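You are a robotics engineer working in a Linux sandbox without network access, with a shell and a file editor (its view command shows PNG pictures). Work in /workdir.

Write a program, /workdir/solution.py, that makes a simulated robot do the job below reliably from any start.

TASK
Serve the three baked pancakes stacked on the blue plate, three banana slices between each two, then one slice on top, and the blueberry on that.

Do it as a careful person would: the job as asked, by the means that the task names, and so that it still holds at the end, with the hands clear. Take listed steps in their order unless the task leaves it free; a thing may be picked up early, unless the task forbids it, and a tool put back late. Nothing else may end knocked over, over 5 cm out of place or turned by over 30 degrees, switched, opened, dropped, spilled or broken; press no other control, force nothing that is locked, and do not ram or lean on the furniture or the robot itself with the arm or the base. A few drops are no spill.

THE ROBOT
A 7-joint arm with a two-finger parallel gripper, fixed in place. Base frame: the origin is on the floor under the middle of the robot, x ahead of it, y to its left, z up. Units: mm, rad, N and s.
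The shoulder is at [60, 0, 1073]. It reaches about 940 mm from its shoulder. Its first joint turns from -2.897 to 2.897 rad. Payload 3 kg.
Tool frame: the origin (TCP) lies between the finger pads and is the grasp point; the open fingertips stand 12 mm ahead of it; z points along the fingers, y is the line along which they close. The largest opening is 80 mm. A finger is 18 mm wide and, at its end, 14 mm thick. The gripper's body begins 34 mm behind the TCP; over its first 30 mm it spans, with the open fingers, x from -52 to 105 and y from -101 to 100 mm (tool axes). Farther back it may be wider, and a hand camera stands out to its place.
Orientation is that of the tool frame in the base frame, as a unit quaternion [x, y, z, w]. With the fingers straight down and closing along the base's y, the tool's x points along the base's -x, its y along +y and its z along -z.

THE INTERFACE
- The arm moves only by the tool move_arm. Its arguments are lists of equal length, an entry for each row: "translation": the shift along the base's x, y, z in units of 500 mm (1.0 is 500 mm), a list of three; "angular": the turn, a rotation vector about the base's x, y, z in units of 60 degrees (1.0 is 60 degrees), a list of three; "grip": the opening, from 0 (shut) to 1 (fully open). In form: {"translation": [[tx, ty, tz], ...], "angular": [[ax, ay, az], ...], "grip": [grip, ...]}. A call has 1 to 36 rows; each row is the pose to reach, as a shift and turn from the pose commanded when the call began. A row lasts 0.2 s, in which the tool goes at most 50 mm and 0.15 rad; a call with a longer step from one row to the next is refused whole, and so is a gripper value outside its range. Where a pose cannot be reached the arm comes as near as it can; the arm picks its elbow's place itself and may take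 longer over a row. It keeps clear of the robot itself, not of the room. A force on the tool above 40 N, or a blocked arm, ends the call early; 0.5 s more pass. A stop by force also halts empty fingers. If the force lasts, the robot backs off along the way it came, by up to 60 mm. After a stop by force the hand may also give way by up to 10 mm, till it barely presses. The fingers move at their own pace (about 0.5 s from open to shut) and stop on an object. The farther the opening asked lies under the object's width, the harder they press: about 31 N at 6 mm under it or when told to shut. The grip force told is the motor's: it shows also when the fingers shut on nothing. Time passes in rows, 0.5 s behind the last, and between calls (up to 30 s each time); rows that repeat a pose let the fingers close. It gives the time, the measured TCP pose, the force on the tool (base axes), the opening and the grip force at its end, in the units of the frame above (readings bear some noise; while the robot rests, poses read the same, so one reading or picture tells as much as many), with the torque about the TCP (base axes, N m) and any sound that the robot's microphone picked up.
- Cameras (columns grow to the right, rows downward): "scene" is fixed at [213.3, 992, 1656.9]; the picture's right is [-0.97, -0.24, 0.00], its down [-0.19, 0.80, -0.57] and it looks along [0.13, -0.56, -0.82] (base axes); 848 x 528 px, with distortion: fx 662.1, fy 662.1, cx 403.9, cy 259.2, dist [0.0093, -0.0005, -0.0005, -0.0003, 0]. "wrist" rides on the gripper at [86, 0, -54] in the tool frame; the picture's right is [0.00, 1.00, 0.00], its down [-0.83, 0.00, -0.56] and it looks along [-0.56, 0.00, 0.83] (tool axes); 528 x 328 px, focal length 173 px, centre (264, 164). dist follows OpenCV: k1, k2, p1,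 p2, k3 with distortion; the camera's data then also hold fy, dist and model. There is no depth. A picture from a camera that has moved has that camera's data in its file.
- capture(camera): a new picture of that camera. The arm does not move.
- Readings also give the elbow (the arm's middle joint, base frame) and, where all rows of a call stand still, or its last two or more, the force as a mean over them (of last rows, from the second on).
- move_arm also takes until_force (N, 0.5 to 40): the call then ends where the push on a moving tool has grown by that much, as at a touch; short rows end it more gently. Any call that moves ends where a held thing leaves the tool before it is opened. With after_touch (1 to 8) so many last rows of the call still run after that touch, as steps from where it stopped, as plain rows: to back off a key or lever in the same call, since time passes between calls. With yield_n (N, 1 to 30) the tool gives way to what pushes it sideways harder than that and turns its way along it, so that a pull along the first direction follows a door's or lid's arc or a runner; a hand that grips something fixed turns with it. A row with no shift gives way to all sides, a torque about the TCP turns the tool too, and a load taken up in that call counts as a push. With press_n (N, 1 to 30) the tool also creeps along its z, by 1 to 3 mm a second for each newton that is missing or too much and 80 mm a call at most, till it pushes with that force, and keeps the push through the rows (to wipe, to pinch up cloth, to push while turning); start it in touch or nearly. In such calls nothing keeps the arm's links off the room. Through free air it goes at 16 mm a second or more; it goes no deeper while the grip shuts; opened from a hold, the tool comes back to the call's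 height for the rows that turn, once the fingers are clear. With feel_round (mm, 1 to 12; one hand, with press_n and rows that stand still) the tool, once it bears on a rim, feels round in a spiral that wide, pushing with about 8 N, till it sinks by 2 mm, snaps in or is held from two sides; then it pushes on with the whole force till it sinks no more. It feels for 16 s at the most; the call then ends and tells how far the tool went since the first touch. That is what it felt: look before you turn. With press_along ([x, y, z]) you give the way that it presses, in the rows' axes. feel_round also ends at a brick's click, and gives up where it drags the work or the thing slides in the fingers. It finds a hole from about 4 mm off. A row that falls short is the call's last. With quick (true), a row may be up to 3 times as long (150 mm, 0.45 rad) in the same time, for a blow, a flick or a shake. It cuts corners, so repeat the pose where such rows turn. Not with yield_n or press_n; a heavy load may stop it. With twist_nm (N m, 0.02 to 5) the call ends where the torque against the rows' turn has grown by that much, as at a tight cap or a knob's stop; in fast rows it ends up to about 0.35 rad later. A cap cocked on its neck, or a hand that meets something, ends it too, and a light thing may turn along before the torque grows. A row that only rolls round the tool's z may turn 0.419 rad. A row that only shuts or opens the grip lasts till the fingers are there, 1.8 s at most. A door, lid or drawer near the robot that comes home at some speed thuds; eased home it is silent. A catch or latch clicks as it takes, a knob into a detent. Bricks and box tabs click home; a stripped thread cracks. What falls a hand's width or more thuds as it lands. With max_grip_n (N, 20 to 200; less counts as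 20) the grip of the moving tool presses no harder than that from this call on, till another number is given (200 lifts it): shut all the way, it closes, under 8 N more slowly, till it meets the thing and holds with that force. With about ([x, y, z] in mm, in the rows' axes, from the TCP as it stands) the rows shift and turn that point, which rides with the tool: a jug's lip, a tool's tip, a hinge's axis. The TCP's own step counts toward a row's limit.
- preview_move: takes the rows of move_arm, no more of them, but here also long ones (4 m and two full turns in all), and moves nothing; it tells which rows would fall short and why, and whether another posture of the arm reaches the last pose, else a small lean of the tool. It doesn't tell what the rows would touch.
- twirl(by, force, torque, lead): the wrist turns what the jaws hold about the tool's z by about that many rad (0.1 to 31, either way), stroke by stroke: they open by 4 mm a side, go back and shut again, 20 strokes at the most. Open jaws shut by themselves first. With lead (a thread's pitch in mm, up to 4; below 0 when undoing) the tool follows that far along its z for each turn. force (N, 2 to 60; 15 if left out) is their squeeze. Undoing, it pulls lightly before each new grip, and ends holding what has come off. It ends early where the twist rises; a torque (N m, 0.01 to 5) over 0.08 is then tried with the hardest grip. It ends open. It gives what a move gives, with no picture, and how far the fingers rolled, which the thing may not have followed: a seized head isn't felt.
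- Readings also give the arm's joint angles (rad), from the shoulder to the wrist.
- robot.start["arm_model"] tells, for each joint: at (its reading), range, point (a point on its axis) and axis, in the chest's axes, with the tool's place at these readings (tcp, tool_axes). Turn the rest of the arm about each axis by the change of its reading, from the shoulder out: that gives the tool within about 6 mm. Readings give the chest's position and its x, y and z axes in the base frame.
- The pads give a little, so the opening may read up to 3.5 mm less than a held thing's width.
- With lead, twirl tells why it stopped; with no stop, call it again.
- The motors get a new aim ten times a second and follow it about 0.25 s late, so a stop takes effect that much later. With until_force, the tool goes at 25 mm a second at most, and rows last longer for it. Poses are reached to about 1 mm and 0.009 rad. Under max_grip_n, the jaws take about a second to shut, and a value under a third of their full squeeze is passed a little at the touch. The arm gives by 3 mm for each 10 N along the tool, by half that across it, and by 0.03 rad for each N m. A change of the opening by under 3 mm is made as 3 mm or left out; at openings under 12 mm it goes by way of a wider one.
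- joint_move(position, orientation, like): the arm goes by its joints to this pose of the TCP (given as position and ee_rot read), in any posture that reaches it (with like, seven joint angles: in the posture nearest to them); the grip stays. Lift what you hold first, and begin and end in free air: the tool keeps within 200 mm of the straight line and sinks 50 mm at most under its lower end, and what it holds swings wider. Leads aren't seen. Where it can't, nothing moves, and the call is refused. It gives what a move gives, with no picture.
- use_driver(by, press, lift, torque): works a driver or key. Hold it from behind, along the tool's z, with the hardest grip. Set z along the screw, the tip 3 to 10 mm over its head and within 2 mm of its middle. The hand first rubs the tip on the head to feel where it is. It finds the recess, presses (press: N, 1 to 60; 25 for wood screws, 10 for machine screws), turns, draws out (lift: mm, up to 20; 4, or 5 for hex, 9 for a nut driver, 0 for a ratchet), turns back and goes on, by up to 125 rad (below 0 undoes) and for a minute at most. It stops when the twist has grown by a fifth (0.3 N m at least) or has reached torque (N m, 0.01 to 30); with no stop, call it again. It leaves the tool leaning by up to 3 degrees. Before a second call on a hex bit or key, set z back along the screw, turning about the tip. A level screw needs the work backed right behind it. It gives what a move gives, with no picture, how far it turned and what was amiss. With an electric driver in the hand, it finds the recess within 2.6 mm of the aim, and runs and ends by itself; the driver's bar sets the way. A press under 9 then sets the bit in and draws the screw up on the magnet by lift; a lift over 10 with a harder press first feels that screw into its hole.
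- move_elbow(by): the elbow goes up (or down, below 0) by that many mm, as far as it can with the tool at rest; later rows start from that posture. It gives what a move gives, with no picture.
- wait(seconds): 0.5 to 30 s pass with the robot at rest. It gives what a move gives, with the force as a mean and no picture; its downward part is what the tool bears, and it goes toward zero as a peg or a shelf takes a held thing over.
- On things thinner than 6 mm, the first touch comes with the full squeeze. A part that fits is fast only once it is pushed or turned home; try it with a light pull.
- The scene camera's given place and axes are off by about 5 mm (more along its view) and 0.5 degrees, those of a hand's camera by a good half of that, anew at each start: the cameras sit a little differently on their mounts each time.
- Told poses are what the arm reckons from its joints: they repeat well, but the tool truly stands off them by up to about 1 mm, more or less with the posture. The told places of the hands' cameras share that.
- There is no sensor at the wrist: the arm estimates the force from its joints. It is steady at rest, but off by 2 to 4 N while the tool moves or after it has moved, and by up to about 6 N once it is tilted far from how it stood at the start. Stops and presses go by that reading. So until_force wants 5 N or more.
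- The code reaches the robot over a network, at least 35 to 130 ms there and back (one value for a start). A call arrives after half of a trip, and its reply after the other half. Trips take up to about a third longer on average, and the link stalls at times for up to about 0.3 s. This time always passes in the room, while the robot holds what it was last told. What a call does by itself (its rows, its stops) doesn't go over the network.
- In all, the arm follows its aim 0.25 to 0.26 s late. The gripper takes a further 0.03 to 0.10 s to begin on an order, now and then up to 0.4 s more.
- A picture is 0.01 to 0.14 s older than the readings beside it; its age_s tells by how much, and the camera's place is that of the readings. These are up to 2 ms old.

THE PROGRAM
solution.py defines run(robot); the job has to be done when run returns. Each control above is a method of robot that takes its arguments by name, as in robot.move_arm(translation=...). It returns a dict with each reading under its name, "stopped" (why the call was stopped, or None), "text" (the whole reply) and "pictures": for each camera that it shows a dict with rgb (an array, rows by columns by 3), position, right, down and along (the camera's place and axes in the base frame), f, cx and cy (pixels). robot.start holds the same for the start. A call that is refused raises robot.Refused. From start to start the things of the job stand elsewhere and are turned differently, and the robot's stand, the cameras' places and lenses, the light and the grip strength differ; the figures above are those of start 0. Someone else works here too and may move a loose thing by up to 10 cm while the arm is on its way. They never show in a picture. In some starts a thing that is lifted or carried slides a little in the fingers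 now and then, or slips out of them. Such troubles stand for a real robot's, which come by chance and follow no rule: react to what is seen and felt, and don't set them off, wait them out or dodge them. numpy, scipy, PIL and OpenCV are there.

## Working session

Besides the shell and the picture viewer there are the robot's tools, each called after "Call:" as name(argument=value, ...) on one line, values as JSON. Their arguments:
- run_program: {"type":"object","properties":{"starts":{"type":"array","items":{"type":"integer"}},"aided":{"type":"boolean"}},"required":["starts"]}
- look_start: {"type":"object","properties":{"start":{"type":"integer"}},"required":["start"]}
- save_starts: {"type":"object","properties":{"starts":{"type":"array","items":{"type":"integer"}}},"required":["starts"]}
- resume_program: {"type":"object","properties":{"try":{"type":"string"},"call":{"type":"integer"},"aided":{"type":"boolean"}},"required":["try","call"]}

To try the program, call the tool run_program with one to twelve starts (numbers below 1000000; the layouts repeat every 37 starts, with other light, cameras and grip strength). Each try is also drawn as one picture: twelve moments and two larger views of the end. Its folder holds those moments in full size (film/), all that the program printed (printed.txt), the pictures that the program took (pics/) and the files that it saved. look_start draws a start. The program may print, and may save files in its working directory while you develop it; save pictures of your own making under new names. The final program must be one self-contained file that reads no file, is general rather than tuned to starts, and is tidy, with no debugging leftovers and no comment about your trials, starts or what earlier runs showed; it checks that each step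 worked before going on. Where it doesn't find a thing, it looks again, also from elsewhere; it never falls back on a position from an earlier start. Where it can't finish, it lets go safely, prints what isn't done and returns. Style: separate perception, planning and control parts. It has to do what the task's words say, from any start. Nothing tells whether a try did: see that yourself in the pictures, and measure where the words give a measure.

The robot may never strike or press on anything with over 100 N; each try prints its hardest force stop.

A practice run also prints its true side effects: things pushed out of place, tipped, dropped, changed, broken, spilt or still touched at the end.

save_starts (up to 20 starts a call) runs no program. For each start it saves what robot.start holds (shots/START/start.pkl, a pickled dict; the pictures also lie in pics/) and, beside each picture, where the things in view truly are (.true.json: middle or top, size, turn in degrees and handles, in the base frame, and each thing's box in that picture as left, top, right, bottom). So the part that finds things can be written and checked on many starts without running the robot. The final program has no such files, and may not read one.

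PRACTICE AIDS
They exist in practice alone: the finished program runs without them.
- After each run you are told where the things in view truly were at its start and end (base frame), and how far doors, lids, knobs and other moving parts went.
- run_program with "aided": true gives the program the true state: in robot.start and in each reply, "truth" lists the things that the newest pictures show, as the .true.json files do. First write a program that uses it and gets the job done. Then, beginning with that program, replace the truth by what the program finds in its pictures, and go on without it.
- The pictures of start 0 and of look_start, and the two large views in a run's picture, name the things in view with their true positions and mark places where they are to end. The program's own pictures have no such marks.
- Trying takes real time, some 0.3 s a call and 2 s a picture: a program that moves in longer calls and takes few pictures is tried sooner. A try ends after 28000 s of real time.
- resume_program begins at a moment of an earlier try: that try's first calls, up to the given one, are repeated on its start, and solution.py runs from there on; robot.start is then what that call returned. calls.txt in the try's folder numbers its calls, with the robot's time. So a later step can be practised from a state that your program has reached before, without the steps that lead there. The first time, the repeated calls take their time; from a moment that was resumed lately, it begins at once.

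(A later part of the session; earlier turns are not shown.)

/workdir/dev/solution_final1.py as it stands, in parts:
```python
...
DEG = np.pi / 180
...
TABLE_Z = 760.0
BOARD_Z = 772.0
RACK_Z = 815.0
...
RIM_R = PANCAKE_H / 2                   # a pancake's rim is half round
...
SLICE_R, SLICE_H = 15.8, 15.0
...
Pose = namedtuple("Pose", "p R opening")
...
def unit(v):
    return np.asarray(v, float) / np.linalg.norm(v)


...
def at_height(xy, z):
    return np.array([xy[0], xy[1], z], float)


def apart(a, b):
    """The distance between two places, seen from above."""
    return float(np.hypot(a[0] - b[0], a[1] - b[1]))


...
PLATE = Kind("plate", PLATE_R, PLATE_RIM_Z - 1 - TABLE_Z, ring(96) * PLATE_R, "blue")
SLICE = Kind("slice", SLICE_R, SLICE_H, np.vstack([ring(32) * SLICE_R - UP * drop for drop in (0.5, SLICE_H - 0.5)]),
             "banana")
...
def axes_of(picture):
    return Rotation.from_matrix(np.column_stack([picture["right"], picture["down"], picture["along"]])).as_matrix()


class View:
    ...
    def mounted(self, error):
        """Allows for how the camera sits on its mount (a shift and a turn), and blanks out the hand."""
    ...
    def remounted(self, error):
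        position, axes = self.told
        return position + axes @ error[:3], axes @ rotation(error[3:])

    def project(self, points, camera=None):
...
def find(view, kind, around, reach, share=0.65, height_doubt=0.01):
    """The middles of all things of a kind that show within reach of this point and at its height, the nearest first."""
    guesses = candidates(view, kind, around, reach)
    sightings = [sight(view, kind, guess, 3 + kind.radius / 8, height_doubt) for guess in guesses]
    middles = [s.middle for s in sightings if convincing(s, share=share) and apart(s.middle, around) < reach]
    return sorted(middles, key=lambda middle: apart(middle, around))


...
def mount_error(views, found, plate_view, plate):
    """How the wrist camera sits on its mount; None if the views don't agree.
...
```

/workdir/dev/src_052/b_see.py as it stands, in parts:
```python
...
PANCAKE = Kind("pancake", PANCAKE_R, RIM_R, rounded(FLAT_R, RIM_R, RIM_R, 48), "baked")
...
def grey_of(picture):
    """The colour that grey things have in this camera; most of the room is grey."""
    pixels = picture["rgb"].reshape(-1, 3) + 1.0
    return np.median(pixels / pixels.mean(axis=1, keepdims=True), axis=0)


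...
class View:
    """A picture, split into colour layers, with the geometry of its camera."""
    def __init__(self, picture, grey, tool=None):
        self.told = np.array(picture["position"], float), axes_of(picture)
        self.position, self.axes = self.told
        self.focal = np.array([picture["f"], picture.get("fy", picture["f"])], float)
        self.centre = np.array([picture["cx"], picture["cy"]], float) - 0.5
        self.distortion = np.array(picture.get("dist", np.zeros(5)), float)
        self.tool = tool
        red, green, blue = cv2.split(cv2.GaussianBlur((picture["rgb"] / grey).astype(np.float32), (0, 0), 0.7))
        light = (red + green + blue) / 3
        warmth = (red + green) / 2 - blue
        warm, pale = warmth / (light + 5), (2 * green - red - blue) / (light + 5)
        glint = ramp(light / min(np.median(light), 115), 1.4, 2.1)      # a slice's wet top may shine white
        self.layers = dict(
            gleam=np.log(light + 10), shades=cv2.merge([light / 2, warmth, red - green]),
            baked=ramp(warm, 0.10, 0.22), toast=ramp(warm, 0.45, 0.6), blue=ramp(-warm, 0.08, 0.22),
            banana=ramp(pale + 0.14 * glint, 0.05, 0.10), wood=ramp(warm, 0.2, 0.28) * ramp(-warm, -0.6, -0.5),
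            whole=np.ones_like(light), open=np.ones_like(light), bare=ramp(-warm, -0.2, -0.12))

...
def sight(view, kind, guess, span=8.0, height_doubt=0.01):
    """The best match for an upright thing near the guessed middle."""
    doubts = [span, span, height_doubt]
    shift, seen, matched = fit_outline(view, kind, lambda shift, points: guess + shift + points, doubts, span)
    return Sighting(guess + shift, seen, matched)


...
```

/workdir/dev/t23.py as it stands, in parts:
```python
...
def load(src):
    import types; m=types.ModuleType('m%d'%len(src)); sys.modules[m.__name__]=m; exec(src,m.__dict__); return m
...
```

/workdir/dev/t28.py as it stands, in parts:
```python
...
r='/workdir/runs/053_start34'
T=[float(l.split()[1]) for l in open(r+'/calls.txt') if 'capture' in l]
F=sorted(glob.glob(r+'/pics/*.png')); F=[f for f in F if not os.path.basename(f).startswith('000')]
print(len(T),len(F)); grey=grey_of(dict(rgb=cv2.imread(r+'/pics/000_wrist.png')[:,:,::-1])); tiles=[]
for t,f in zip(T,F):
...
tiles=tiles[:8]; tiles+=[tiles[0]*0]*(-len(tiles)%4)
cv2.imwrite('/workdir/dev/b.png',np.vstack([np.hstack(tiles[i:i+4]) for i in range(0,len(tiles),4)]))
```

```bash
cd /workdir && cat dev/lib3.py | head -40; cat > dev/t29.py <<'E'
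import sys; sys.path.insert(0,'dev')
from lib3 import *
import glob
np.set_printoptions(precision=1,suppress=True,linewidth=190)
r='/workdir/runs/055_start37101'
T=[float(l.split()[1]) for l in open(r+'/calls.txt') if 'capture' in l]
F=sorted(glob.glob(r+'/pics/*.png')); F=[f for f in F if not os.path.basename(f).startswith('000')]
grey=grey_of(dict(rgb=cv2.imread(r+'/pics/000_wrist.png')[:,:,::-1])); tiles=[]
for t,f in zip(T,F):
    if not(150<t<202) or 'wrist' not in f: continue
    d=json.load(open(f[:-4]+'.json')); d['rgb']=cv2.imread(f)[:,:,::-1]; v=View(d,grey)
    S=[sight(v,PANCAKE,np.array(m),6,0.01) for m in ([106,660,821.],[190,592,821.])]
    print(t,os.path.basename(f),np.array(d['position']),np.array(d['along']),[(s.middle,round(s.seen,2),round(s.matched,2)) if s else None for s in S])
    im=d['rgb'][:,:,::-1].copy(); cv2.putText(im,'%.0f s'%t,(4,16),0,0.55,(0,255,255),1); tiles.append(im)
tiles=tiles[:9]; tiles+=[tiles[0]*0]*(-len(tiles)%3)
cv2.imwrite('/workdir/dev/b.png',np.vstack([np.hstack(tiles[i:i+3]) for i in range(0,len(tiles),3)]))
E
python dev/t29.py; sed -n 1,371p src/b_see.py
```

```text
import sys; sys.path.insert(0,'/workdir/dev')
from lib2 import *
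exec(src('a_base.py','b_see.py','c_plan.py','d_arm.py','e_job.py'))
RUNS=['027_start0','028_start12','029_start11','029_start17','029_start26']
def things(l,name): return [np.array(t['centre'],float) for t in l['truth'] if t['name']==name]
class Set:
    def __init__(s,r):
        s.name=r; s.D=load_run(r); run=os.path.dirname(s.D[0][1]['file'])
        s.grey={c:grey_of(dict(rgb=cv2.imread(f'{run}/000_{c}.png')[:,:,::-1])) for c in('wrist','scene')}; s.err=np.zeros(6)
    def view(s,l,d):
        if l['cam']=='scene': return View(d,s.grey['scene'])
        A=np.column_stack([[0,1,0],[-.829,0,-.5592],[-.5592,0,.829]]); R=axes_of(d)@A.T
        v=View(d,s.grey['wrist'],Pose(np.array(d['position'])-R@[86.3,0,-54.1],R,l['pose'][2])).mounted(s.err); v.rgb=d['rgb']; return v
    def tagged(s,*tags): return [(l,s.view(l,d)) for l,d in s.D if l['tag'] in tags]
    def calibrate(s):
        for it in range(2):
            V=s.tagged('board'); T=[at_height(c,787) for c in things(V[0][0],'banana slice')]; G=[[] for _ in T]
            for k,(l,v) in enumerate(V):
                for m in find(v,SLICE,np.mean(T,0),170):
                    j=np.argmin([apart(m,t) for t in T])
                    if apart(m,T[j])<12: G[j].append((k,m))
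                    else: print('false',m)
            s.err=mount_error([v for l,v in V],[g for g in G if len(g)>1])
            s.res=np.array([m-t for g,t in zip(G,T) for k,m in g])
        return s
def true_cal(S):
    V=S.tagged('board'); T=[at_height(c,787) for c in things(V[0][0],'banana slice')]; obs=[]
    for k,(l,v) in enumerate(V):
        for m in find(v,SLICE,np.mean(T,0),170):
            j=np.argmin([apart(m,t) for t in T]); obs.append((k,j,v.project(m)))
    c=lambda x:np.r_[np.ravel([(V[k][1].project(T[j]+[x[6],x[7],0],V[k][1].remounted(x[:6]))-p) for k,j,p in obs])/.6,x[3:6]/.005]
    o=least_squares(c,np.zeros(8),x_scale=[1,1,1,.005,.005,.005,1,1]); S.err=o.x[:6]; S.off=np.r_[o.x[6:],0]; return S
def true_rack(S):
    for l,d in S.D:
        P=things(l,'baked pancake')
        if len(P)==3:
            a=azimuth_of(P[1]-P[0]); return Rect((np.mean(P,0)-rotation(UP*a)@[62/3,-98/3,0])[:2],a,RACK_HALF)
class Run(Set):
    "runs of the real program with the spy"
    def view(s,l,d):
151.4 147_wrist.png [ 155.9  681.4 1040.9] [-0.1  0.  -1. ] [(array([106.2, 657.9, 821. ]), np.float64(1.0), np.float64(0.94)), (array([191.9, 587. , 821. ]), np.float64(1.0), np.float64(0.94))]
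158.8 152_wrist.png [145.6 448.5 926.1] [ 0.3  0.9 -0.3] [(array([104.8, 661.9, 821. ]), np.float64(1.0), np.float64(0.76)), (array([189.8, 591.1, 821. ]), np.float64(1.0), np.float64(0.96))]
164.9 157_wrist.png [454.9 479.9 958.9] [-0.   0.1 -1. ] [(array([106., 660., 821.]), np.float64(0.0), np.float64(0.0)), (array([190., 592., 821.]), np.float64(0.0), np.float64(0.0))]
169.3 162_wrist.png [ 158.2  679.4 1040.8] [-0.1  0.  -1. ] [(array([106.5, 658.1, 821. ]), np.float64(1.0), np.float64(0.93)), (array([192.1, 587.3, 821. ]), np.float64(1.0), np.float64(0.94))]
176.8 166_wrist.png [158.6 446.2 926.6] [ 0.3  0.9 -0.3] [(array([104.3, 662.1, 821. ]), np.float64(1.0), np.float64(0.72)), (array([189.4, 591.2, 821. ]), np.float64(1.0), np.float64(0.94))]
184.0 172_wrist.png [455.  480.1 958.3] [-0.1 -0.  -1. ] [(array([106., 660., 821.]), np.float64(0.0), np.float64(0.0)), (array([190., 592., 821.]), np.float64(0.0), np.float64(0.0))]
188.2 177_wrist.png [ 163.1  650.3 1041.1] [-0.1 -0.1 -1. ] [(array([107.7, 659.6, 821. ]), np.float64(1.0), np.float64(0.93)), (array([193. , 589.3, 821. ]), np.float64(1.0), np.float64(0.93))]
197.9 181_wrist.png [137.3 448.9 926.2] [ 0.4  0.9 -0.3] [(array([104.2, 662.5, 821. ]), np.float64(1.0), np.float64(0.71)), (array([189.7, 591. , 821. ]), np.float64(1.0), np.float64(0.95))]
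199.4 184_wrist.png [138.6 453.6 866.3] [ 0.4  0.9 -0.3] [(array([105. , 666.3, 821. ]), np.float64(0.79), np.float64(0.65)), (array([190.2, 594.5, 821. ]), np.float64(1.0), np.float64(0.89))]
201.5 186_wrist.png [174.  472.1 865.9] [ 0.4  0.9 -0.3] [(array([104.4, 666.6, 821. ]), np.float64(0.37), np.float64(0.19)), (array([188. , 592.7, 821. ]), np.float64(1.0), np.float64(0.82))]

# ======================================================================================
# Perception
# ======================================================================================

# A kind of thing: its middle lies so high over its underside, and its shape is points on its surface about that middle.
# It shows in the layer of its colour, and is looked for where its window layer is set.
Kind = namedtuple("Kind", "name radius height shape colour window", defaults=["open"])
Sighting = namedtuple("Sighting", "middle seen matched")    # the shares of its outline in view and found


def rounded(flat, across, tall, count):
    """Points on a round thing whose rim is half an ellipse."""
    angles = np.linspace(-80, 80, 9) * DEG
    return np.vstack([ring(count) * (flat + across * np.cos(a)) + UP * tall * np.sin(a) for a in angles])


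PANCAKE = Kind("pancake", PANCAKE_R, RIM_R, rounded(FLAT_R, RIM_R, RIM_R, 48), "baked")
# A held pancake stands before the fingers and shows edge on, which blunts its ends.
HELD_PANCAKE = PANCAKE._replace(window="whole", shape=rounded(FLAT_R - 1.3, RIM_R, RIM_R, 48))
PLATE = Kind("plate", PLATE_R, PLATE_RIM_Z - 1 - TABLE_Z, ring(96) * PLATE_R, "blue")
SLICE = Kind("slice", SLICE_R, SLICE_H, np.vstack([ring(32) * SLICE_R - UP * drop for drop in (0.5, SLICE_H - 0.5)]),
             "banana")
BERRY = Kind("berry", BERRY_R, BERRY_H / 2, rounded(0.0, BERRY_R, BERRY_H / 2, 24), "blue")


def ramp(values, low, high):
    return np.clip((values - low) / (high - low), 0, 1)


def softened(misses):
    """Misses as they count in a fit: large ones have little say."""
    return np.sign(misses) * np.sqrt(np.log1p(misses ** 2))


def grey_of(picture):
    """The colour that grey things have in this camera; most of the room is grey."""
    pixels = picture["rgb"].reshape(-1, 3) + 1.0
    return np.median(pixels / pixels.mean(axis=1, keepdims=True), axis=0)


def axes_of(picture):
    return Rotation.from_matrix(np.column_stack([picture["right"], picture["down"], picture["along"]])).as_matrix()


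class View:
    """A picture, split into colour layers, with the geometry of its camera."""

    def __init__(self, picture, grey, tool=None):
        self.told = np.array(picture["position"], float), axes_of(picture)
        self.position, self.axes = self.told
        self.focal = np.array([picture["f"], picture.get("fy", picture["f"])], float)
        self.centre = np.array([picture["cx"], picture["cy"]], float) - 0.5
        self.distortion = np.array(picture.get("dist", np.zeros(5)), float)
        self.tool = tool
        red, green, blue = cv2.split(cv2.GaussianBlur((picture["rgb"] / grey).astype(np.float32), (0, 0), 0.7))
        light = (red + green + blue) / 3
        warmth = (red + green) / 2 - blue
        warm, pale = warmth / (light + 5), (2 * green - red - blue) / (light + 5)
        glint = ramp(light / min(np.median(light), 115), 1.4, 2.1)      # a slice's wet top may shine white
        self.layers = dict(
            gleam=np.log(light + 10), shades=cv2.merge([light / 2, warmth, red - green]),
            baked=ramp(warm, 0.10, 0.22), toast=ramp(warm, 0.45, 0.6), blue=ramp(-warm, 0.08, 0.22),
            banana=ramp(pale + 0.14 * glint, 0.05, 0.10), wood=ramp(warm, 0.2, 0.28) * ramp(-warm, -0.6, -0.5),
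            whole=np.ones_like(light), open=np.ones_like(light), bare=ramp(-warm, -0.2, -0.12))

    def mounted(self, error):
        """Allows for how the camera sits on its mount (a shift and a turn), and blanks out the hand."""
        self.position, self.axes = self.remounted(error)
        for part in hand_parts(self.tool.opening):
            corners = cv2.convexHull(np.round(self.project(placed(part, self.tool))).astype(np.int32))
            for mask in ("open", "bare"):
                cv2.fillConvexPoly(self.layers[mask], corners, 0)
        return self

    def remounted(self, error):
        position, axes = self.told
        return position + axes @ error[:3], axes @ rotation(error[3:])

    def project(self, points, camera=None):
        position, axes = camera or (self.position, self.axes)
        local = (points - position) @ axes
        flat = np.clip(local[..., :2] / np.maximum(local[..., 2:], 1e-3), -4, 4)
        k1, k2, p1, p2, k3 = self.distortion
        x, y = flat[..., 0], flat[..., 1]
        r2 = np.minimum(x * x + y * y, 2.0)
        radial = 1 + r2 * (k1 + r2 * (k2 + r2 * k3))
        bent = np.stack([x * radial + 2 * p1 * x * y + p2 * (r2 + 2 * x * x),
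                         y * radial + 2 * p2 * x * y + p1 * (r2 + 2 * y * y)], axis=-1)
        return bent * self.focal + self.centre

    def sample(self, layer, pixels):
        """A layer's values at a two-dimensional array of pixels; zero outside the picture."""
        return cv2.remap(self.layers[layer], pixels.astype(np.float32), None, cv2.INTER_LINEAR)

    def pixel_size(self, place):
        """How many millimetres a pixel covers at this place."""
        return max((place - self.position) @ self.axes[:, 2], 1.0) / self.focal[0]

    def from_above(self, around, reach, cell, *layers):
        """Places on a level grid round a point, and these layers as they show there."""
        steps = np.arange(-int(reach / cell), int(reach / cell) + 1) * cell
        places = around + np.stack(np.meshgrid(steps, steps, [0.0]), axis=-1)[:, :, 0]
        pixels = self.project(places)
        return places, *[self.sample(layer, pixels) for layer in layers]


def hand_parts(opening):
    """Convex parts of the hand that the wrist camera sees, in the tool frame."""
    aside = np.array([0, opening / 2, 0])
    pad = lattice([-10.5, 10.5], [0, 16], [PAD_TIP + 1, PAD_BACK - 2]) + aside
    link = np.vstack([lattice([-11, 11], [6, 18], [PAD_BACK]), lattice([-14, 14], [8, 30], [-22, -36])]) + aside
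    return [pad, link, pad * [1, -1, 1], link * [1, -1, 1], lattice([-30, 28], [-110, 110], [-34, -40])]


# ---- finding round things roughly

def ring_kernel(inner, outer, cell):
    steps = np.arange(-int(outer / cell), int(outer / cell) + 1) * cell
    radius = np.hypot(steps, steps[:, None])
    kernel = ((radius >= inner) & (radius <= outer)).astype(np.float32)
    return kernel / kernel.sum()


def ring_mean(layer, visible, inner, outer, cell):
    """A layer's mean in a ring round each cell; what can't be seen draws it toward one half."""
    kernel = ring_kernel(inner, outer, cell)
    share = cv2.filter2D(visible, -1, kernel, borderType=cv2.BORDER_CONSTANT)
    doubt = np.maximum(0.6 - share, 0)
    return (cv2.filter2D(layer * visible, -1, kernel, borderType=cv2.BORDER_CONSTANT) + doubt / 2) / (share + doubt)


def candidates(view, kind, around, reach, least=0.55):
    """Places at the height of this point where a patch of the thing's colour and size shows, the best first."""
    size, cell = kind.radius, max(kind.radius / 14, 1.0)
    places, visible, colour, toast = view.from_above(around, reach + 1.6 * size, cell, "open", kind.colour, "toast")
    inner = 0.6 * size if kind is PLATE else 0.0
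    rim = (1.1 * size, 1.3 * size) if size > 30 else (1.3 * size, 1.7 * size)
    score = ring_mean(colour, visible, inner, 0.9 * size, cell) - ring_mean(colour, visible, *rim, cell)
    if kind is PANCAKE:
        score *= ramp(ring_mean(toast, visible, 0, 0.75 * size, cell), 0.1, 0.3)
    score[np.linalg.norm(places - around, axis=-1) > reach] = 0
    found = []
    while score.max() > least:
        best = places.reshape(-1, 3)[score.argmax()]
        found.append(best)
        score[np.linalg.norm(places - best, axis=-1) < 1.5 * size] = 0
    return found


# ---- fitting outlines

def outline(view, points):
    """Evenly spaced points on the outline that a convex shape shows, and the outward directions in the picture."""
    pixels = view.project(points)
    hull = cv2.convexHull(pixels.astype(np.float32), returnPoints=False).ravel()
    hull = np.r_[hull, hull[0]]
    sides = np.diff(pixels[hull], axis=0)
    marks = np.r_[0, np.cumsum(np.linalg.norm(sides, axis=1))]
    along = np.linspace(0, marks[-1], int(np.clip(marks[-1] / 2.5, 24, 160)), endpoint=False)
    k = np.searchsorted(marks, along, side="right") - 1
    t = ((along - marks[k]) / (marks[k + 1] - marks[k]))[:, None]
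    outward = np.column_stack([sides[k, 1], -sides[k, 0]]) / (marks[k + 1] - marks[k])[:, None]
    return points[hull[k]] * (1 - t) + points[hull[k + 1]] * t, outward


def edges(view, kind, points, outward, span):
    """For each outline point: the nearby pixel where the thing ends, whether one shows, and whether it is in view."""
    steps = np.arange(-2 * round(span) - 6, 2 * round(span) + 7) / 2
    start = view.project(points)
    pixels = start[:, None] + outward[:, None] * steps[:, None]
    shades, colour, visible = (view.sample(layer, pixels) for layer in ("shades", kind.colour, kind.window))
    fall = np.linalg.norm(shades[:, 3:-7] - shades[:, 7:-3], axis=-1)
    score = fall * (colour[:, :-10] - colour[:, 10:]) * (np.minimum(visible[:, 1:-9], visible[:, 9:-1]) > 0.99)
    rows, best = np.arange(len(points)), 1 + score[:, 1:-1].argmax(axis=1)
    before, peak, after = fall[rows, best - 1], fall[rows, best], fall[rows, best + 1]
    nudge = (after - before) / np.maximum(4 * (2 * peak - before - after), 1e-3)
    offset = steps[best + 5] + np.clip(nudge, -0.25, 0.25)
    in_view = visible[:, len(steps) // 2 - 4:len(steps) // 2 + 5].min(axis=1) > 0.99
    return start + outward * offset[:, None], score[rows, best] > 2, in_view


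def fit_outline(view, kind, place, doubts, span):
    """The values for which place(values, points) best matches the picture, with the shares of outline seen and found.

    The values start at zero; each has its doubt. The last one, added here, lets the outline swell a little.
    """
    values, doubts = np.zeros(len(doubts) + 1), np.r_[doubts, 0.5]
    size = view.pixel_size(place(values[:-1], np.zeros(3)))
    slack = 0.6 + 1.0 / size
    for reach in (max(span / size, 3), max(span / size / 2, 3), slack + 1.5):
        points, outward = outline(view, place(values[:-1], kind.shape))
        origin = place(values[:-1], np.zeros(3))
        local = (points - origin) @ (place(values[:-1], np.eye(3)) - origin).T
        pixels, found, in_view = edges(view, kind, points, outward, reach)

        def misses(values):
            return np.sum((view.project(place(values[:-1], local)) - pixels) * outward, axis=1) + values[-1]

        def costs(values):
            return np.r_[softened(misses(values)[found] / slack), values / doubts]

        values = least_squares(costs, values, x_scale=doubts, max_nfev=15).x
    matched = found & (np.abs(misses(values)) < slack + 0.5)
    return values[:-1], in_view.mean(), matched.mean()


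def sight(view, kind, guess, span=8.0, height_doubt=0.01):
    """The best match for an upright thing near the guessed middle."""
    doubts = [span, span, height_doubt]
    shift, seen, matched = fit_outline(view, kind, lambda shift, points: guess + shift + points, doubts, span)
    return Sighting(guess + shift, seen, matched)


def convincing(sighting, least=0.35, share=0.65):
    """Whether at least so much of the whole outline was found, and this share of the part in view."""
    return sighting.matched >= max(least, share * sighting.seen)


def find(view, kind, around, reach, share=0.65, height_doubt=0.01):
    """The middles of all things of a kind that show within reach of this point and at its height, the nearest first."""
    guesses = candidates(view, kind, around, reach)
    sightings = [sight(view, kind, guess, 3 + kind.radius / 8, height_doubt) for guess in guesses]
    middles = [s.middle for s in sightings if convincing(s, share=share) and apart(s.middle, around) < reach]
    return sorted(middles, key=lambda middle: apart(middle, around))


def find_loose(view, kind, around, reach, ground):
    """Like find, for pieces of fruit that lie at whatever height ground(place) gives."""
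    found = []
    for guess in candidates(view, kind, at_height(around, BOARD_Z + kind.height), reach):
        for _ in range(2):
            guess = view.position + (guess - view.position) * (
                (view.position[2] - ground(guess) - kind.height) / (view.position[2] - guess[2]))
        sighting = sight(view, kind, guess, 5.0)
        if convincing(sighting):
            found.append(sighting.middle)
    return found


def fit_hold(view, hold):
    """How well a held pancake's outline matches the picture, and the hold near this one for which it does best."""
    across = unit(cross(hold.normal, [0, 0, 1.0]))
    frame = np.column_stack([across, cross(hold.normal, across), hold.normal])

    def tilted(values):
        return frame @ rotation([values[3], values[4], 0.0])

    def place(values, points):
        return placed(points @ tilted(values).T + hold.middle + values[:3], view.tool)

    values, _, matched = fit_outline(view, HELD_PANCAKE, place, [0.8, 3.0, 4.0, 4 * DEG, 4 * DEG], 6.0)
    filled = share_of(view, "banana", place(values, ring(48) * 0.7 * PANCAKE_R)) > 0.75
    return matched * filled, hold._replace(middle=hold.middle + values[:3], normal=tilted(values)[:, 2])


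def see_hold(view, hold):
    """How a pancake hangs in the jaws, given how it was thought to before it slid or drooped; None if none shows."""
    guesses = [hold._replace(middle=hold.middle + [0, 0, slid], normal=rotation([droop, 0.0, 0.0]) @ hold.normal)
               for slid, droop in product((0, 5, 10, -5), (0, 6 * DEG, -6 * DEG))]
    matched, seen = max((fit_hold(view, guess) for guess in guesses), key=lambda option: option[0])
    return seen if matched > 0.4 else None


def share_of(view, colour, points):
    """How much of this colour shows at these points."""
    return float(np.mean(view.sample(colour, view.project(points[None]))))


def shows_at(view, kind, middle):
    """Whether a piece of fruit shows by its colour with its middle about here."""
    return share_of(view, kind.colour, middle + ring(12) * 0.4 * kind.radius) > 0.5


# ---- the rack and the board

def rough_rack(view, around):
    """The middle and turn of the patch of evenly spaced bright wires near this point; None if there is none."""
    around, reach = at_height(around, WIRE_Z), 230
    places, bare, gleam = view.from_above(around, reach, 1.0, "bare", "gleam")
    bare = cv2.erode(np.float32(bare > 0.5), np.ones((7, 7)))
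    ridges = (np.clip(gleam - cv2.GaussianBlur(gleam, (0, 0), 4), -0.15, 0.15) * bare)[::2, ::2].ravel()
    offsets = (places - around)[::2, ::2, :2].reshape(-1, 2)
    waves = {yaw: ridges @ np.exp(2j * np.pi * offsets @ heading(yaw)[:2] / WIRE_GAP) for yaw in np.arange(180) * DEG}
    yaw = max(waves, key=lambda yaw: abs(waves[yaw]))
    xs = (np.arange(-16, 17) + np.angle(waves[yaw]) / (2 * np.pi)) * WIRE_GAP
    ys = np.arange(-reach, reach + 1.0)

    def along_wires(layer, beside):
        grid = np.stack(np.meshgrid(xs + beside, ys), axis=-1) @ rotation(UP * yaw)[:2, :2].T + reach
        return cv2.blur(cv2.remap(layer, np.float32(grid), None, cv2.INTER_LINEAR), (1, 3))

    shine = along_wires(gleam, 0) - np.maximum(along_wires(gleam, -5), along_wires(gleam, 5))
    evidence = (ramp(shine, 0.02, 0.12) - 0.3) * along_wires(bare, 0)
    size = (WIRES, int(2 * RACK_HALF[1]) - 1)
    scores = cv2.boxFilter(evidence, -1, size, normalize=False, borderType=cv2.BORDER_CONSTANT)
    row, column = np.unravel_index(scores.argmax(), scores.shape)
    if scores.max() < 100:
        return None
    return np.r_[(around + rotation(UP * yaw) @ [xs[column], ys[row], 0])[:2], yaw]


def find_rack(view, around):
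    """The rack near this point, placed by its wires, their ends and its two cross bars; None if it doesn't show."""
    wire_xs = (np.arange(WIRES) - WIRES // 2) * WIRE_GAP
    middles, wires = (lattice(wire_xs, ys, [WIRE_Z]) for ys in (np.arange(-84, 85, 3), np.arange(-95, 96)))
    gap_xs = np.add.outer(wire_xs[:-1] + WIRE_GAP / 2, [-2, 0, 2]).ravel()
    bars = lattice(gap_xs, [-CROSS_BAR_Y, CROSS_BAR_Y], [CROSS_BAR_Z])

    def shine(pose, points, across, least=0.0):
        """How much brighter than their sides the visible ones of these points are, beyond the least."""
        local = points[:, None] + np.outer([-4, 0, 4], across)
        pixels = view.project(local @ rotation(UP * pose[2]).T + at_height(pose, 0))
        visible = view.sample("bare", pixels).min(axis=1) > 0.99
        return visible @ (np.tanh(view.sample("gleam", pixels) @ [-0.5, 1, -0.5] / 0.3) - least)

    rough = rough_rack(view, around)
    if rough is None:
        return None
    sideways = [rough + np.r_[heading(rough[2])[:2] * x, turn]
                for x, turn in product(np.arange(-2, 2.1, 0.5), np.arange(-2, 2.1, 0.2) * DEG)]
    pose = max(sideways, key=lambda pose: shine(pose, middles, [1, 0, 0]))
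    lengthways = [pose + heading(pose[2] + np.pi / 2) * y for y in np.arange(-12, 12.1, 0.5)]
    pose = max(lengthways, key=lambda pose: shine(pose, bars, [0, 1, 0]) + shine(pose, wires, [1, 0, 0], 0.3))
    return Rect(pose[:2], pose[2], RACK_HALF) if shine(pose, bars, [0, 1, 0]) > 6 else None


def same_rack(first, second):
    return apart(first.xy, second.xy) < 4 and abs(wrap(2 * (first.yaw - second.yaw))) < 6 * DEG


def find_board(view, around, reach=220):
    """The rectangle round the largest patch of wood near this point; None if there is none."""
    places, visible, wood, banana = view.from_above(at_height(around, BOARD_Z), reach, 2.0, "open", "wood", "banana")
    patch = cv2.morphologyEx((visible * wood * (1 - banana) > 0.5).astype(np.uint8), cv2.MORPH_OPEN, np.ones((5, 5)))
    count, labels, stats, _ = cv2.connectedComponentsWithStats(patch)
    if count < 2 or stats[1:, cv2.CC_STAT_AREA].max() < 3000:
        return None
    points = places[labels == 1 + stats[1:, cv2.CC_STAT_AREA].argmax()][:, :2].astype(np.float32)
    centre, size, angle = cv2.minAreaRect(points)
    return Rect(np.array(centre), angle * DEG, np.array(size) / 2 + 1)


# ---- the wrist camera's mount

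def mount_error(views, found, plate_view, plate):
    """How the wrist camera sits on its mount; None if the views don't agree.

    The slices found in several views have to fall together, and the plate, placed by its size, has to be on the table.
    """
    groups = [[middle for middles in found for middle in middles if apart(middle, first) < 25] for first in found[0]]
    groups = [group for group in groups if len(group) == len(views)]
    if len(groups) < 4:
        return None
    doubts = np.r_[3.0, 3.0, 5.0, [0.3 * DEG] * 3]
    pixels = np.array([view.project(middles) for view, middles in zip(views, np.swapaxes(groups, 0, 1))])
    means = np.mean(groups, axis=1)
    plate_in_view = (plate - plate_view.position) @ plate_view.axes

    def misses(values):
        middles = means + np.c_[values[6:].reshape(-1, 2), np.zeros(len(means))]
        position, axes = plate_view.remounted(values[:6])
        return np.r_[np.ravel([view.project(middles, view.remounted(values[:6])) for view in views] - pixels),
                     2 * ((position + axes @ plate_in_view)[2] - TABLE_Z - PLATE.height)]

    def costs(values):
        return np.r_[misses(values) / 0.6, values[:6] / doubts]

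    scales = np.r_[doubts, np.ones(2 * len(means))]
    values = least_squares(costs, np.zeros(len(scales)), x_scale=scales).x
    return values[:6] if np.std(misses(values)) < 1.2 and np.all(np.abs(values[:6]) < 5 * doubts) else None
```

View /workdir/dev/b.png

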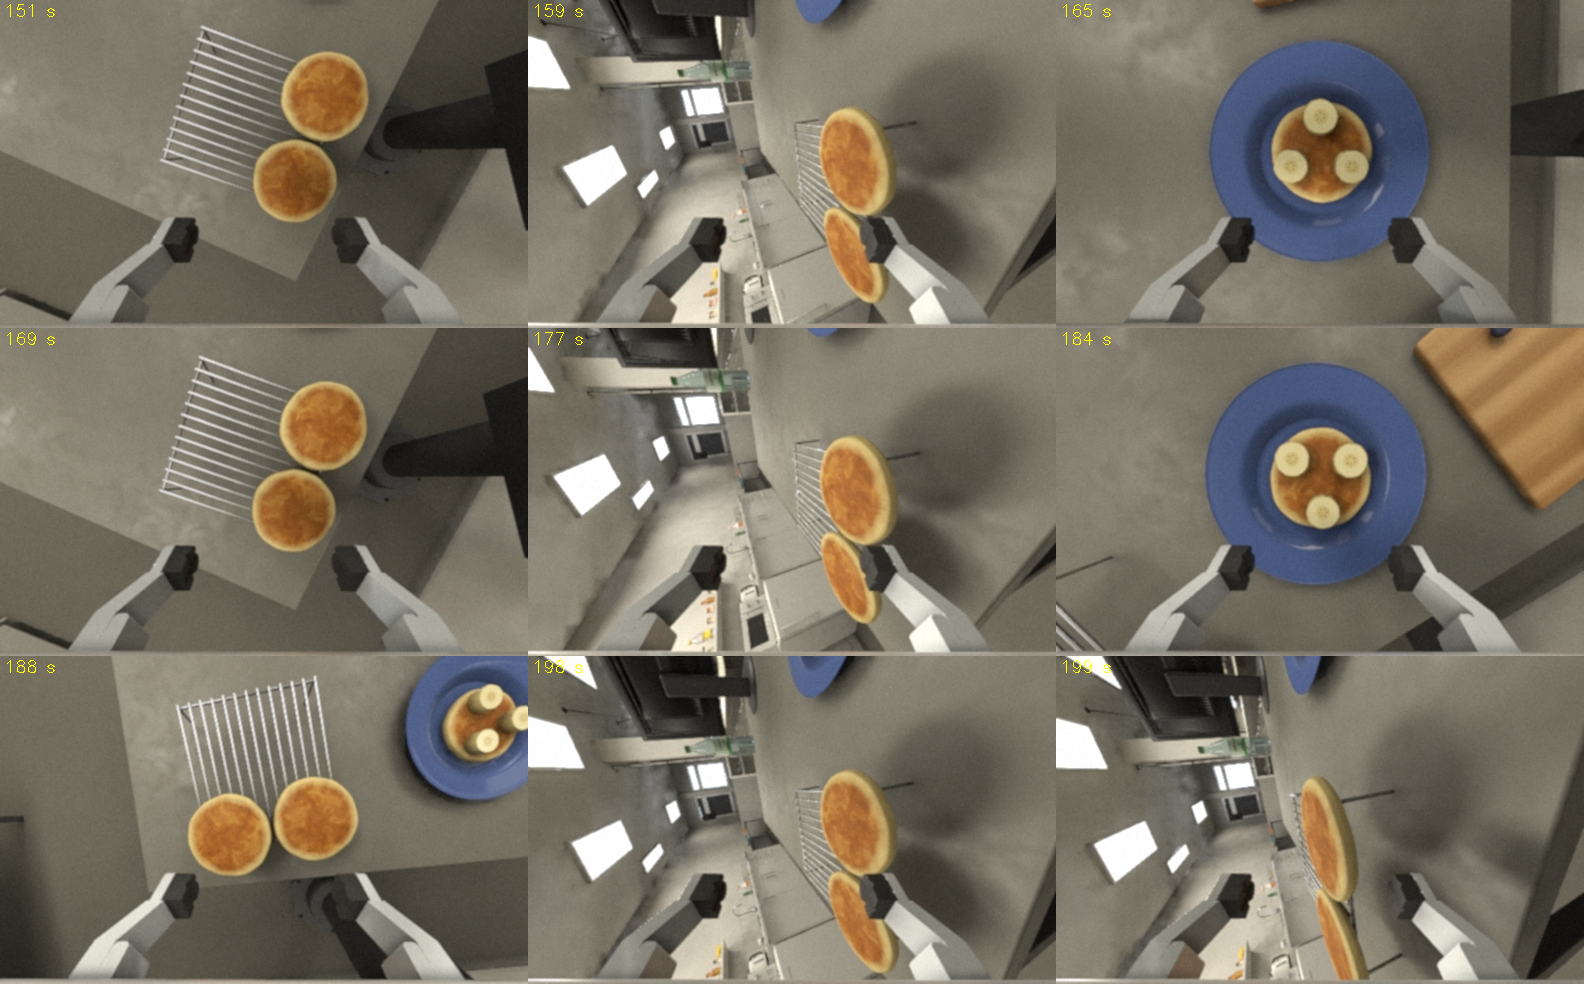

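```bash
cd /workdir && cat > dev/t30.py <<'E'
import sys; sys.path.insert(0,'dev')
from lib3 import *
import glob
from multiprocessing import Pool
np.set_printoptions(precision=1,suppress=True,linewidth=190)
def load(f,grey,err,opening=80.):
    d=json.load(open(f[:-4]+'.json')); d['rgb']=cv2.imread(f)[:,:,::-1]
    A=np.column_stack([[0,1,0],[-.829,0,-.5592],[-.5592,0,.829]]); R=axes_of(d)@A.T
    return View(d,grey,Pose(np.array(d['position'])-R@[86.3,0,-54.1],R,opening)).mounted(err)
def one(r):
    F=sorted(glob.glob(r+'/pics/*_wrist.png')); F=[f for f in F if not os.path.basename(f).startswith('000')]
    grey=grey_of(dict(rgb=cv2.imread(r+'/pics/000_wrist.png')[:,:,::-1]))
    def centre(v,z): return v.position+v.axes[:,2]*(z-v.position[2])/v.axes[2,2]
    V=[load(f,grey,np.zeros(6)) for f in F[:8]]
    k=0
    while True:
        P=find(V[k],PLATE,centre(V[k],779.),130,0.5,6.0)
        S=find(V[k+1],SLICE,centre(V[k+1],787.),170)
        if P and len(S)>=4: break
        k+=1
    around=np.mean(S,0)
    err=mount_error(V[k+1:k+4],[find(v,SLICE,around,170) for v in V[k+1:k+4]],V[k],P[0])
    if err is None: return r,None,[]
    out=[]; J=[json.load(open(f[:-4]+'.json')) for f in F]
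    for i in range(1,len(F)):
        if J[i-1]['along'][2]<-0.9 and J[i-1]['position'][2]>1020 and J[i]['along'][2]>-0.6 and J[i]['position'][2]<960:
            a,b=load(F[i-1],grey,err),load(F[i],grey,err)
            Q=find(a,PANCAKE,centre(a,RACK_Z+RIM_R),260)
            if not Q: continue
            m=min(Q,key=lambda q:apart(q,b.tool.p+b.tool.R[:,2]*70))
            s=sight(b,PANCAKE,m,6,0.01); z=unit(at_height(b.tool.R[:,2],0)); d=s.middle-m
            out.append((m[:2],s.middle[:2],round(apart(s.middle,m),1),round(d@z,1)))
    return r,err,out
if __name__=='__main__':
    R=sorted(glob.glob('/workdir/runs/053_start*')+glob.glob('/workdir/runs/055_start*'))
    with Pool(4) as p:
        for r,err,out in p.imap(one,R):
            print(r[-14:],None if err is None else np.r_[err[:3],err[3:]/DEG].round(2),[(float(o[2]),float(o[3])) for o in out])
            if '37101' in r: print(out)
E
python dev/t30.py
```

```text
ns/053_start27 [-0.2 -0.5  0.7  0.3 -0.1 -0. ] [(1.4, 1.4), (0.9, 0.5), (1.1, -0.0)]
ns/053_start28 [ 1.   2.4  3.   0.2 -0.   0. ] [(0.9, -0.1), (1.0, 0.5), (0.9, 0.9)]
ns/053_start29 [-0.4  5.2 -3.9  0.1  0.1  0. ] [(0.1, -0.0), (0.5, -0.1), (0.6, -0.3)]
ns/053_start30 [-2.5  2.2 -2.6  0.2 -0.  -0. ] [(0.3, 0.2), (0.9, 0.9), (0.4, -0.4)]
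ns/053_start31 [ 1.1  2.  -1.4  0.1  0.1 -0.1] [(1.2, 0.1), (0.6, 0.3), (1.0, 1.0)]
ns/053_start32 [-1.4 -1.1  0.7  0.7  0.1  0. ] [(1.0, 1.0), (0.5, -0.5), (0.3, -0.3)]
ns/053_start33 [0.  2.5 6.6 0.4 0.2 0. ] [(1.0, 0.5), (0.5, -0.0), (0.9, 0.1)]
ns/053_start34 [-3.1 -0.2 -0.8  0.2  0.1 -0. ] [(1.4, 1.3), (0.7, 0.6), (0.8, -0.3)]
ns/053_start35 [ 0.   0.2  0.8  0.5 -0.  -0. ] [(0.7, 0.7), (0.7, -0.1), (0.3, 0.2)]
ns/053_start36 [-0.1  1.3 -2.5  0.3 -0.2  0.1] [(0.7, 0.3), (0.2, -0.1), (0.3, 0.3)]
055_start37034 [-0.1  1.4  3.1  0.1  0.1  0. ] [(0.9, 0.2), (0.8, -0.1), (0.8, -0.3)]
055_start37071 [ 2.4 -1.4  0.2  0.2  0.   0. ] [(0.2, 0.1), (0.6, 0.4), (0.2, -0.2)]
055_start37101 [-0.8  0.8  6.6  0.2 -0.1 -0. ] [(4.0, 4.0), (5.4, 4.0), (5.3, 3.5), (4.5, 3.3), (4.7, 2.7)]
[(array([276.9, 681.9]), array([274.6, 685.1]), 4.0, np.float64(4.0)), (array([190.8, 591.1]), array([192.3, 596.3]), 5.4, np.float64(4.0)), (array([191.2, 591.3]), array([191.6, 596.5]), 5.3, np.float64(3.5)), (array([191. , 591.8]), array([192.5, 596. ]), 4.5, np.float64(3.3)), (array([109.2, 660.9]), array([108.7, 665.6]), 4.7, np.float64(2.7))]
055_start37139 [-2.4  1.4 -6.9  0.1 -0.1 -0. ] [(1.3, 0.6), (1.2, 1.2), (0.9, 0.9)]
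055_start37177 [-1.1 -1.2  0.4  0.2 -0.1 -0. ] [(0.5, 0.4), (0.3, 0.2), (1.1, 0.4)]
055_start37215 [-1.2 -3.3 -0.1  0.3  0.2  0. ] [(0.8, 0.5), (0.6, -0.5), (0.8, -0.6)]
055_start37253 [-0.4  0.8 -0.2  0.1  0.1  0.1] [(0.9, 0.7), (1.4, 1.3), (1.4, 1.3)]
055_start37291 [ 1.8 -1.1  1.6  0.3  0.1  0. ] [(1.6, 1.0), (0.9, -0.9), (1.0, -1.0)]
055_start37329 [ 0.8 -0.1  5.7  0.2  0.2  0. ] [(0.3, 0.2), (0.2, -0.0), (0.5, 0.0)]
055_start37405 [-3.3  0.5 -1.9  0.4 -0.1 -0. ] [(1.8, 1.5), (0.1, 0.0), (0.9, -0.7)]
055_start37443 [ 0.6 -1.4  4.5  0.2  0.3 -0. ] [(0.6, 0.6), (0.6, 0.6), (0.2, -0.2)]
055_start37481 [-0.4  0.4 -0.9  0.3  0.1  0.2] [(1.3, 1.3), (0.8, -0.8), (0.8, -0.7)]
```

```bash
cd /workdir && cat > dev/t31.py <<'E'
import sys; sys.path.insert(0,'dev')
from t30 import *
np.set_printoptions(precision=2,suppress=True,linewidth=190)
r='/workdir/runs/055_start37101'
T=np.array([[515,252],[567,210],[618,169],[559,306],[610,265],[662,223],[679,297.]]); T=np.c_[T,np.full(7,BOARD_Z+SLICE_H)]
F=sorted(glob.glob(r+'/pics/*_wrist.png'))[1:]
grey=grey_of(dict(rgb=cv2.imread(r+'/pics/000_wrist.png')[:,:,::-1]))
V=[load(f,grey,np.zeros(6)) for f in F[:7]]
print([os.path.basename(f) for f in F[:7]], V[0].focal, V[0].centre)
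for hd in (6,.01):
    s=sight(V[0],PLATE,np.array([450,487,TABLE_Z+PLATE.height]),10,hd); print('plate',s,TABLE_Z+PLATE.height)
obs=[]
for k in (1,2,3,4):
    S=find(V[k],SLICE,T.mean(0),170)
    for m in S:
        j=np.argmin([apart(m,t) for t in T]); obs.append((k,j,V[k].project(m)))
    print(k,V[k].position,V[k].axes[:,2],np.array([(m-T[np.argmin([apart(m,t) for t in T])])[:2] for m in S]).ravel())
c=lambda x:np.r_[np.ravel([(V[k].project(T[j]+[x[6],x[7],0],V[k].remounted(x[:6]))-p) for k,j,p in obs])/.6,x[3:6]/.005,x[6:]/1.0]
o=least_squares(c,np.zeros(8),x_scale=[1,1,1,.005,.005,.005,1,1]); print('true cal',o.x[:3],o.x[3:6]/DEG,o.x[6:],np.std(o.fun))
for f in F:
    d=json.load(open(f[:-4]+'.json'))
    if d['along'][2]<-0.95 and apart(np.array(d['position']),np.array([450,487,0.]))<40:
        v=load(f,grey,np.zeros(6)); s=sight(v,PLATE,np.array([450,487,TABLE_Z+PLATE.height]),10,6); print(os.path.basename(f),v.position,s.middle,round(s.seen,2),round(s.matched,2))
v=V[0]; im=cv2.resize(cv2.imread(F[0]),None,fx=3,fy=3,interpolation=cv2.INTER_CUBIC)
s=sight(v,PLATE,np.array([450,487,TABLE_Z+PLATE.height]),10,6)
for p in v.project(s.middle+PLATE.shape): cv2.circle(im,tuple(np.round((p+.5)*3-.5).astype(int)),1,(0,255,255),-1)
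cv2.imwrite('dev/b.png',im[:,300:1300])
E
python dev/t31.py
```

```text
['006_wrist.png', '011_wrist.png', '016_wrist.png', '021_wrist.png', '025_wrist.png', '030_wrist.png', '035_wrist.png'] [172.8 172.8] [263.5 163.5]
plate Sighting(middle=array([450.  , 487.49, 785.6 ]), seen=np.float64(0.86875), matched=np.float64(0.875)) 779.0
plate Sighting(middle=array([448.18, 485.3 , 779.  ]), seen=np.float64(0.8625), matched=np.float64(0.00625)) 779.0
1 [648.2 255.  956.8] [ 0.07 -0.02 -1.  ] [-1.05  0.67 -3.23 -0.8   0.81 -0.28 -2.7   2.7  -1.   -2.97 -4.29  0.26  1.82  2.97]
2 [624.3 297.5 957.2] [ 0.02  0.07 -1.  ] [-0.68 -2.45 -3.14 -3.65  0.82 -3.21 -3.47  0.05 -1.08 -4.92 -4.61 -2.45  2.14 -0.65]
3 [581.3 272.5 957.3] [-0.07  0.02 -1.  ] [ 2.81 -2.61  0.04 -4.16  4.83 -3.68  0.32 -0.05  2.32 -6.02 -1.36 -2.84  4.61 -1.06]
4 [590.  288.9 992.6] [-0.05  0.05 -1.  ] [ 1.99 -3.1  -0.54 -4.28  2.86 -3.73 -0.24 -0.7   1.12 -5.68 -2.11 -3.39  4.81 -1.54]
true cal [-1.17  0.75  6.75] [ 0.21  0.02 -0.07] [ 0.87 -0.45] 0.6646182362678416
006_wrist.png [447.  481.  931.2] [450.   487.49 785.6 ] 0.87 0.88
030_wrist.png [450.2 487.  931.3] [450.16 485.62 785.64] 0.87 0.88
077_wrist.png [451.3 485.9 957.6] [451.7  484.68 785.46] 0.88 0.89
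099_wrist.png [454.7 479.8 958.7] [453.3  483.56 785.51] 0.87 0.88
121_wrist.png [454.7 480.2 958.2] [453.35 483.62 785.4 ] 0.88 0.88
142_wrist.png [454.8 480.5 958.8] [453.27 483.63 785.38] 0.87 0.88
157_wrist.png [454.9 479.9 958.9] [452.54 483.65 785.54] 0.86 0.88
172_wrist.png [455.  480.1 958.3] [454.09 483.89 785.32] 0.88 0.89
210_wrist.png [454.6 480.2 985. ] [451.89 484.99 785.3 ] 0.94 0.96
231_wrist.png [452.4 480.5 986.2] [453.47 483.45 785.29] 0.94 0.96
251_wrist.png [452.2 480.7 985.2] [453.45 483.45 785.27] 0.96 0.97
271_wrist.png [452.4 480.7 986. ] [453.73 483.54 785.31] 0.94 0.97
308_wrist.png [ 452.1  481.1 1012.7] [451.79 484.23 785.15] 1.0 1.0
328_wrist.png [ 449.5  480.5 1012.8] [453.81 483.14 785.05] 1.0 1.0
348_wrist.png [ 449.2  480.3 1012.7] [453.9  483.19 785.16] 1.0 1.0
```

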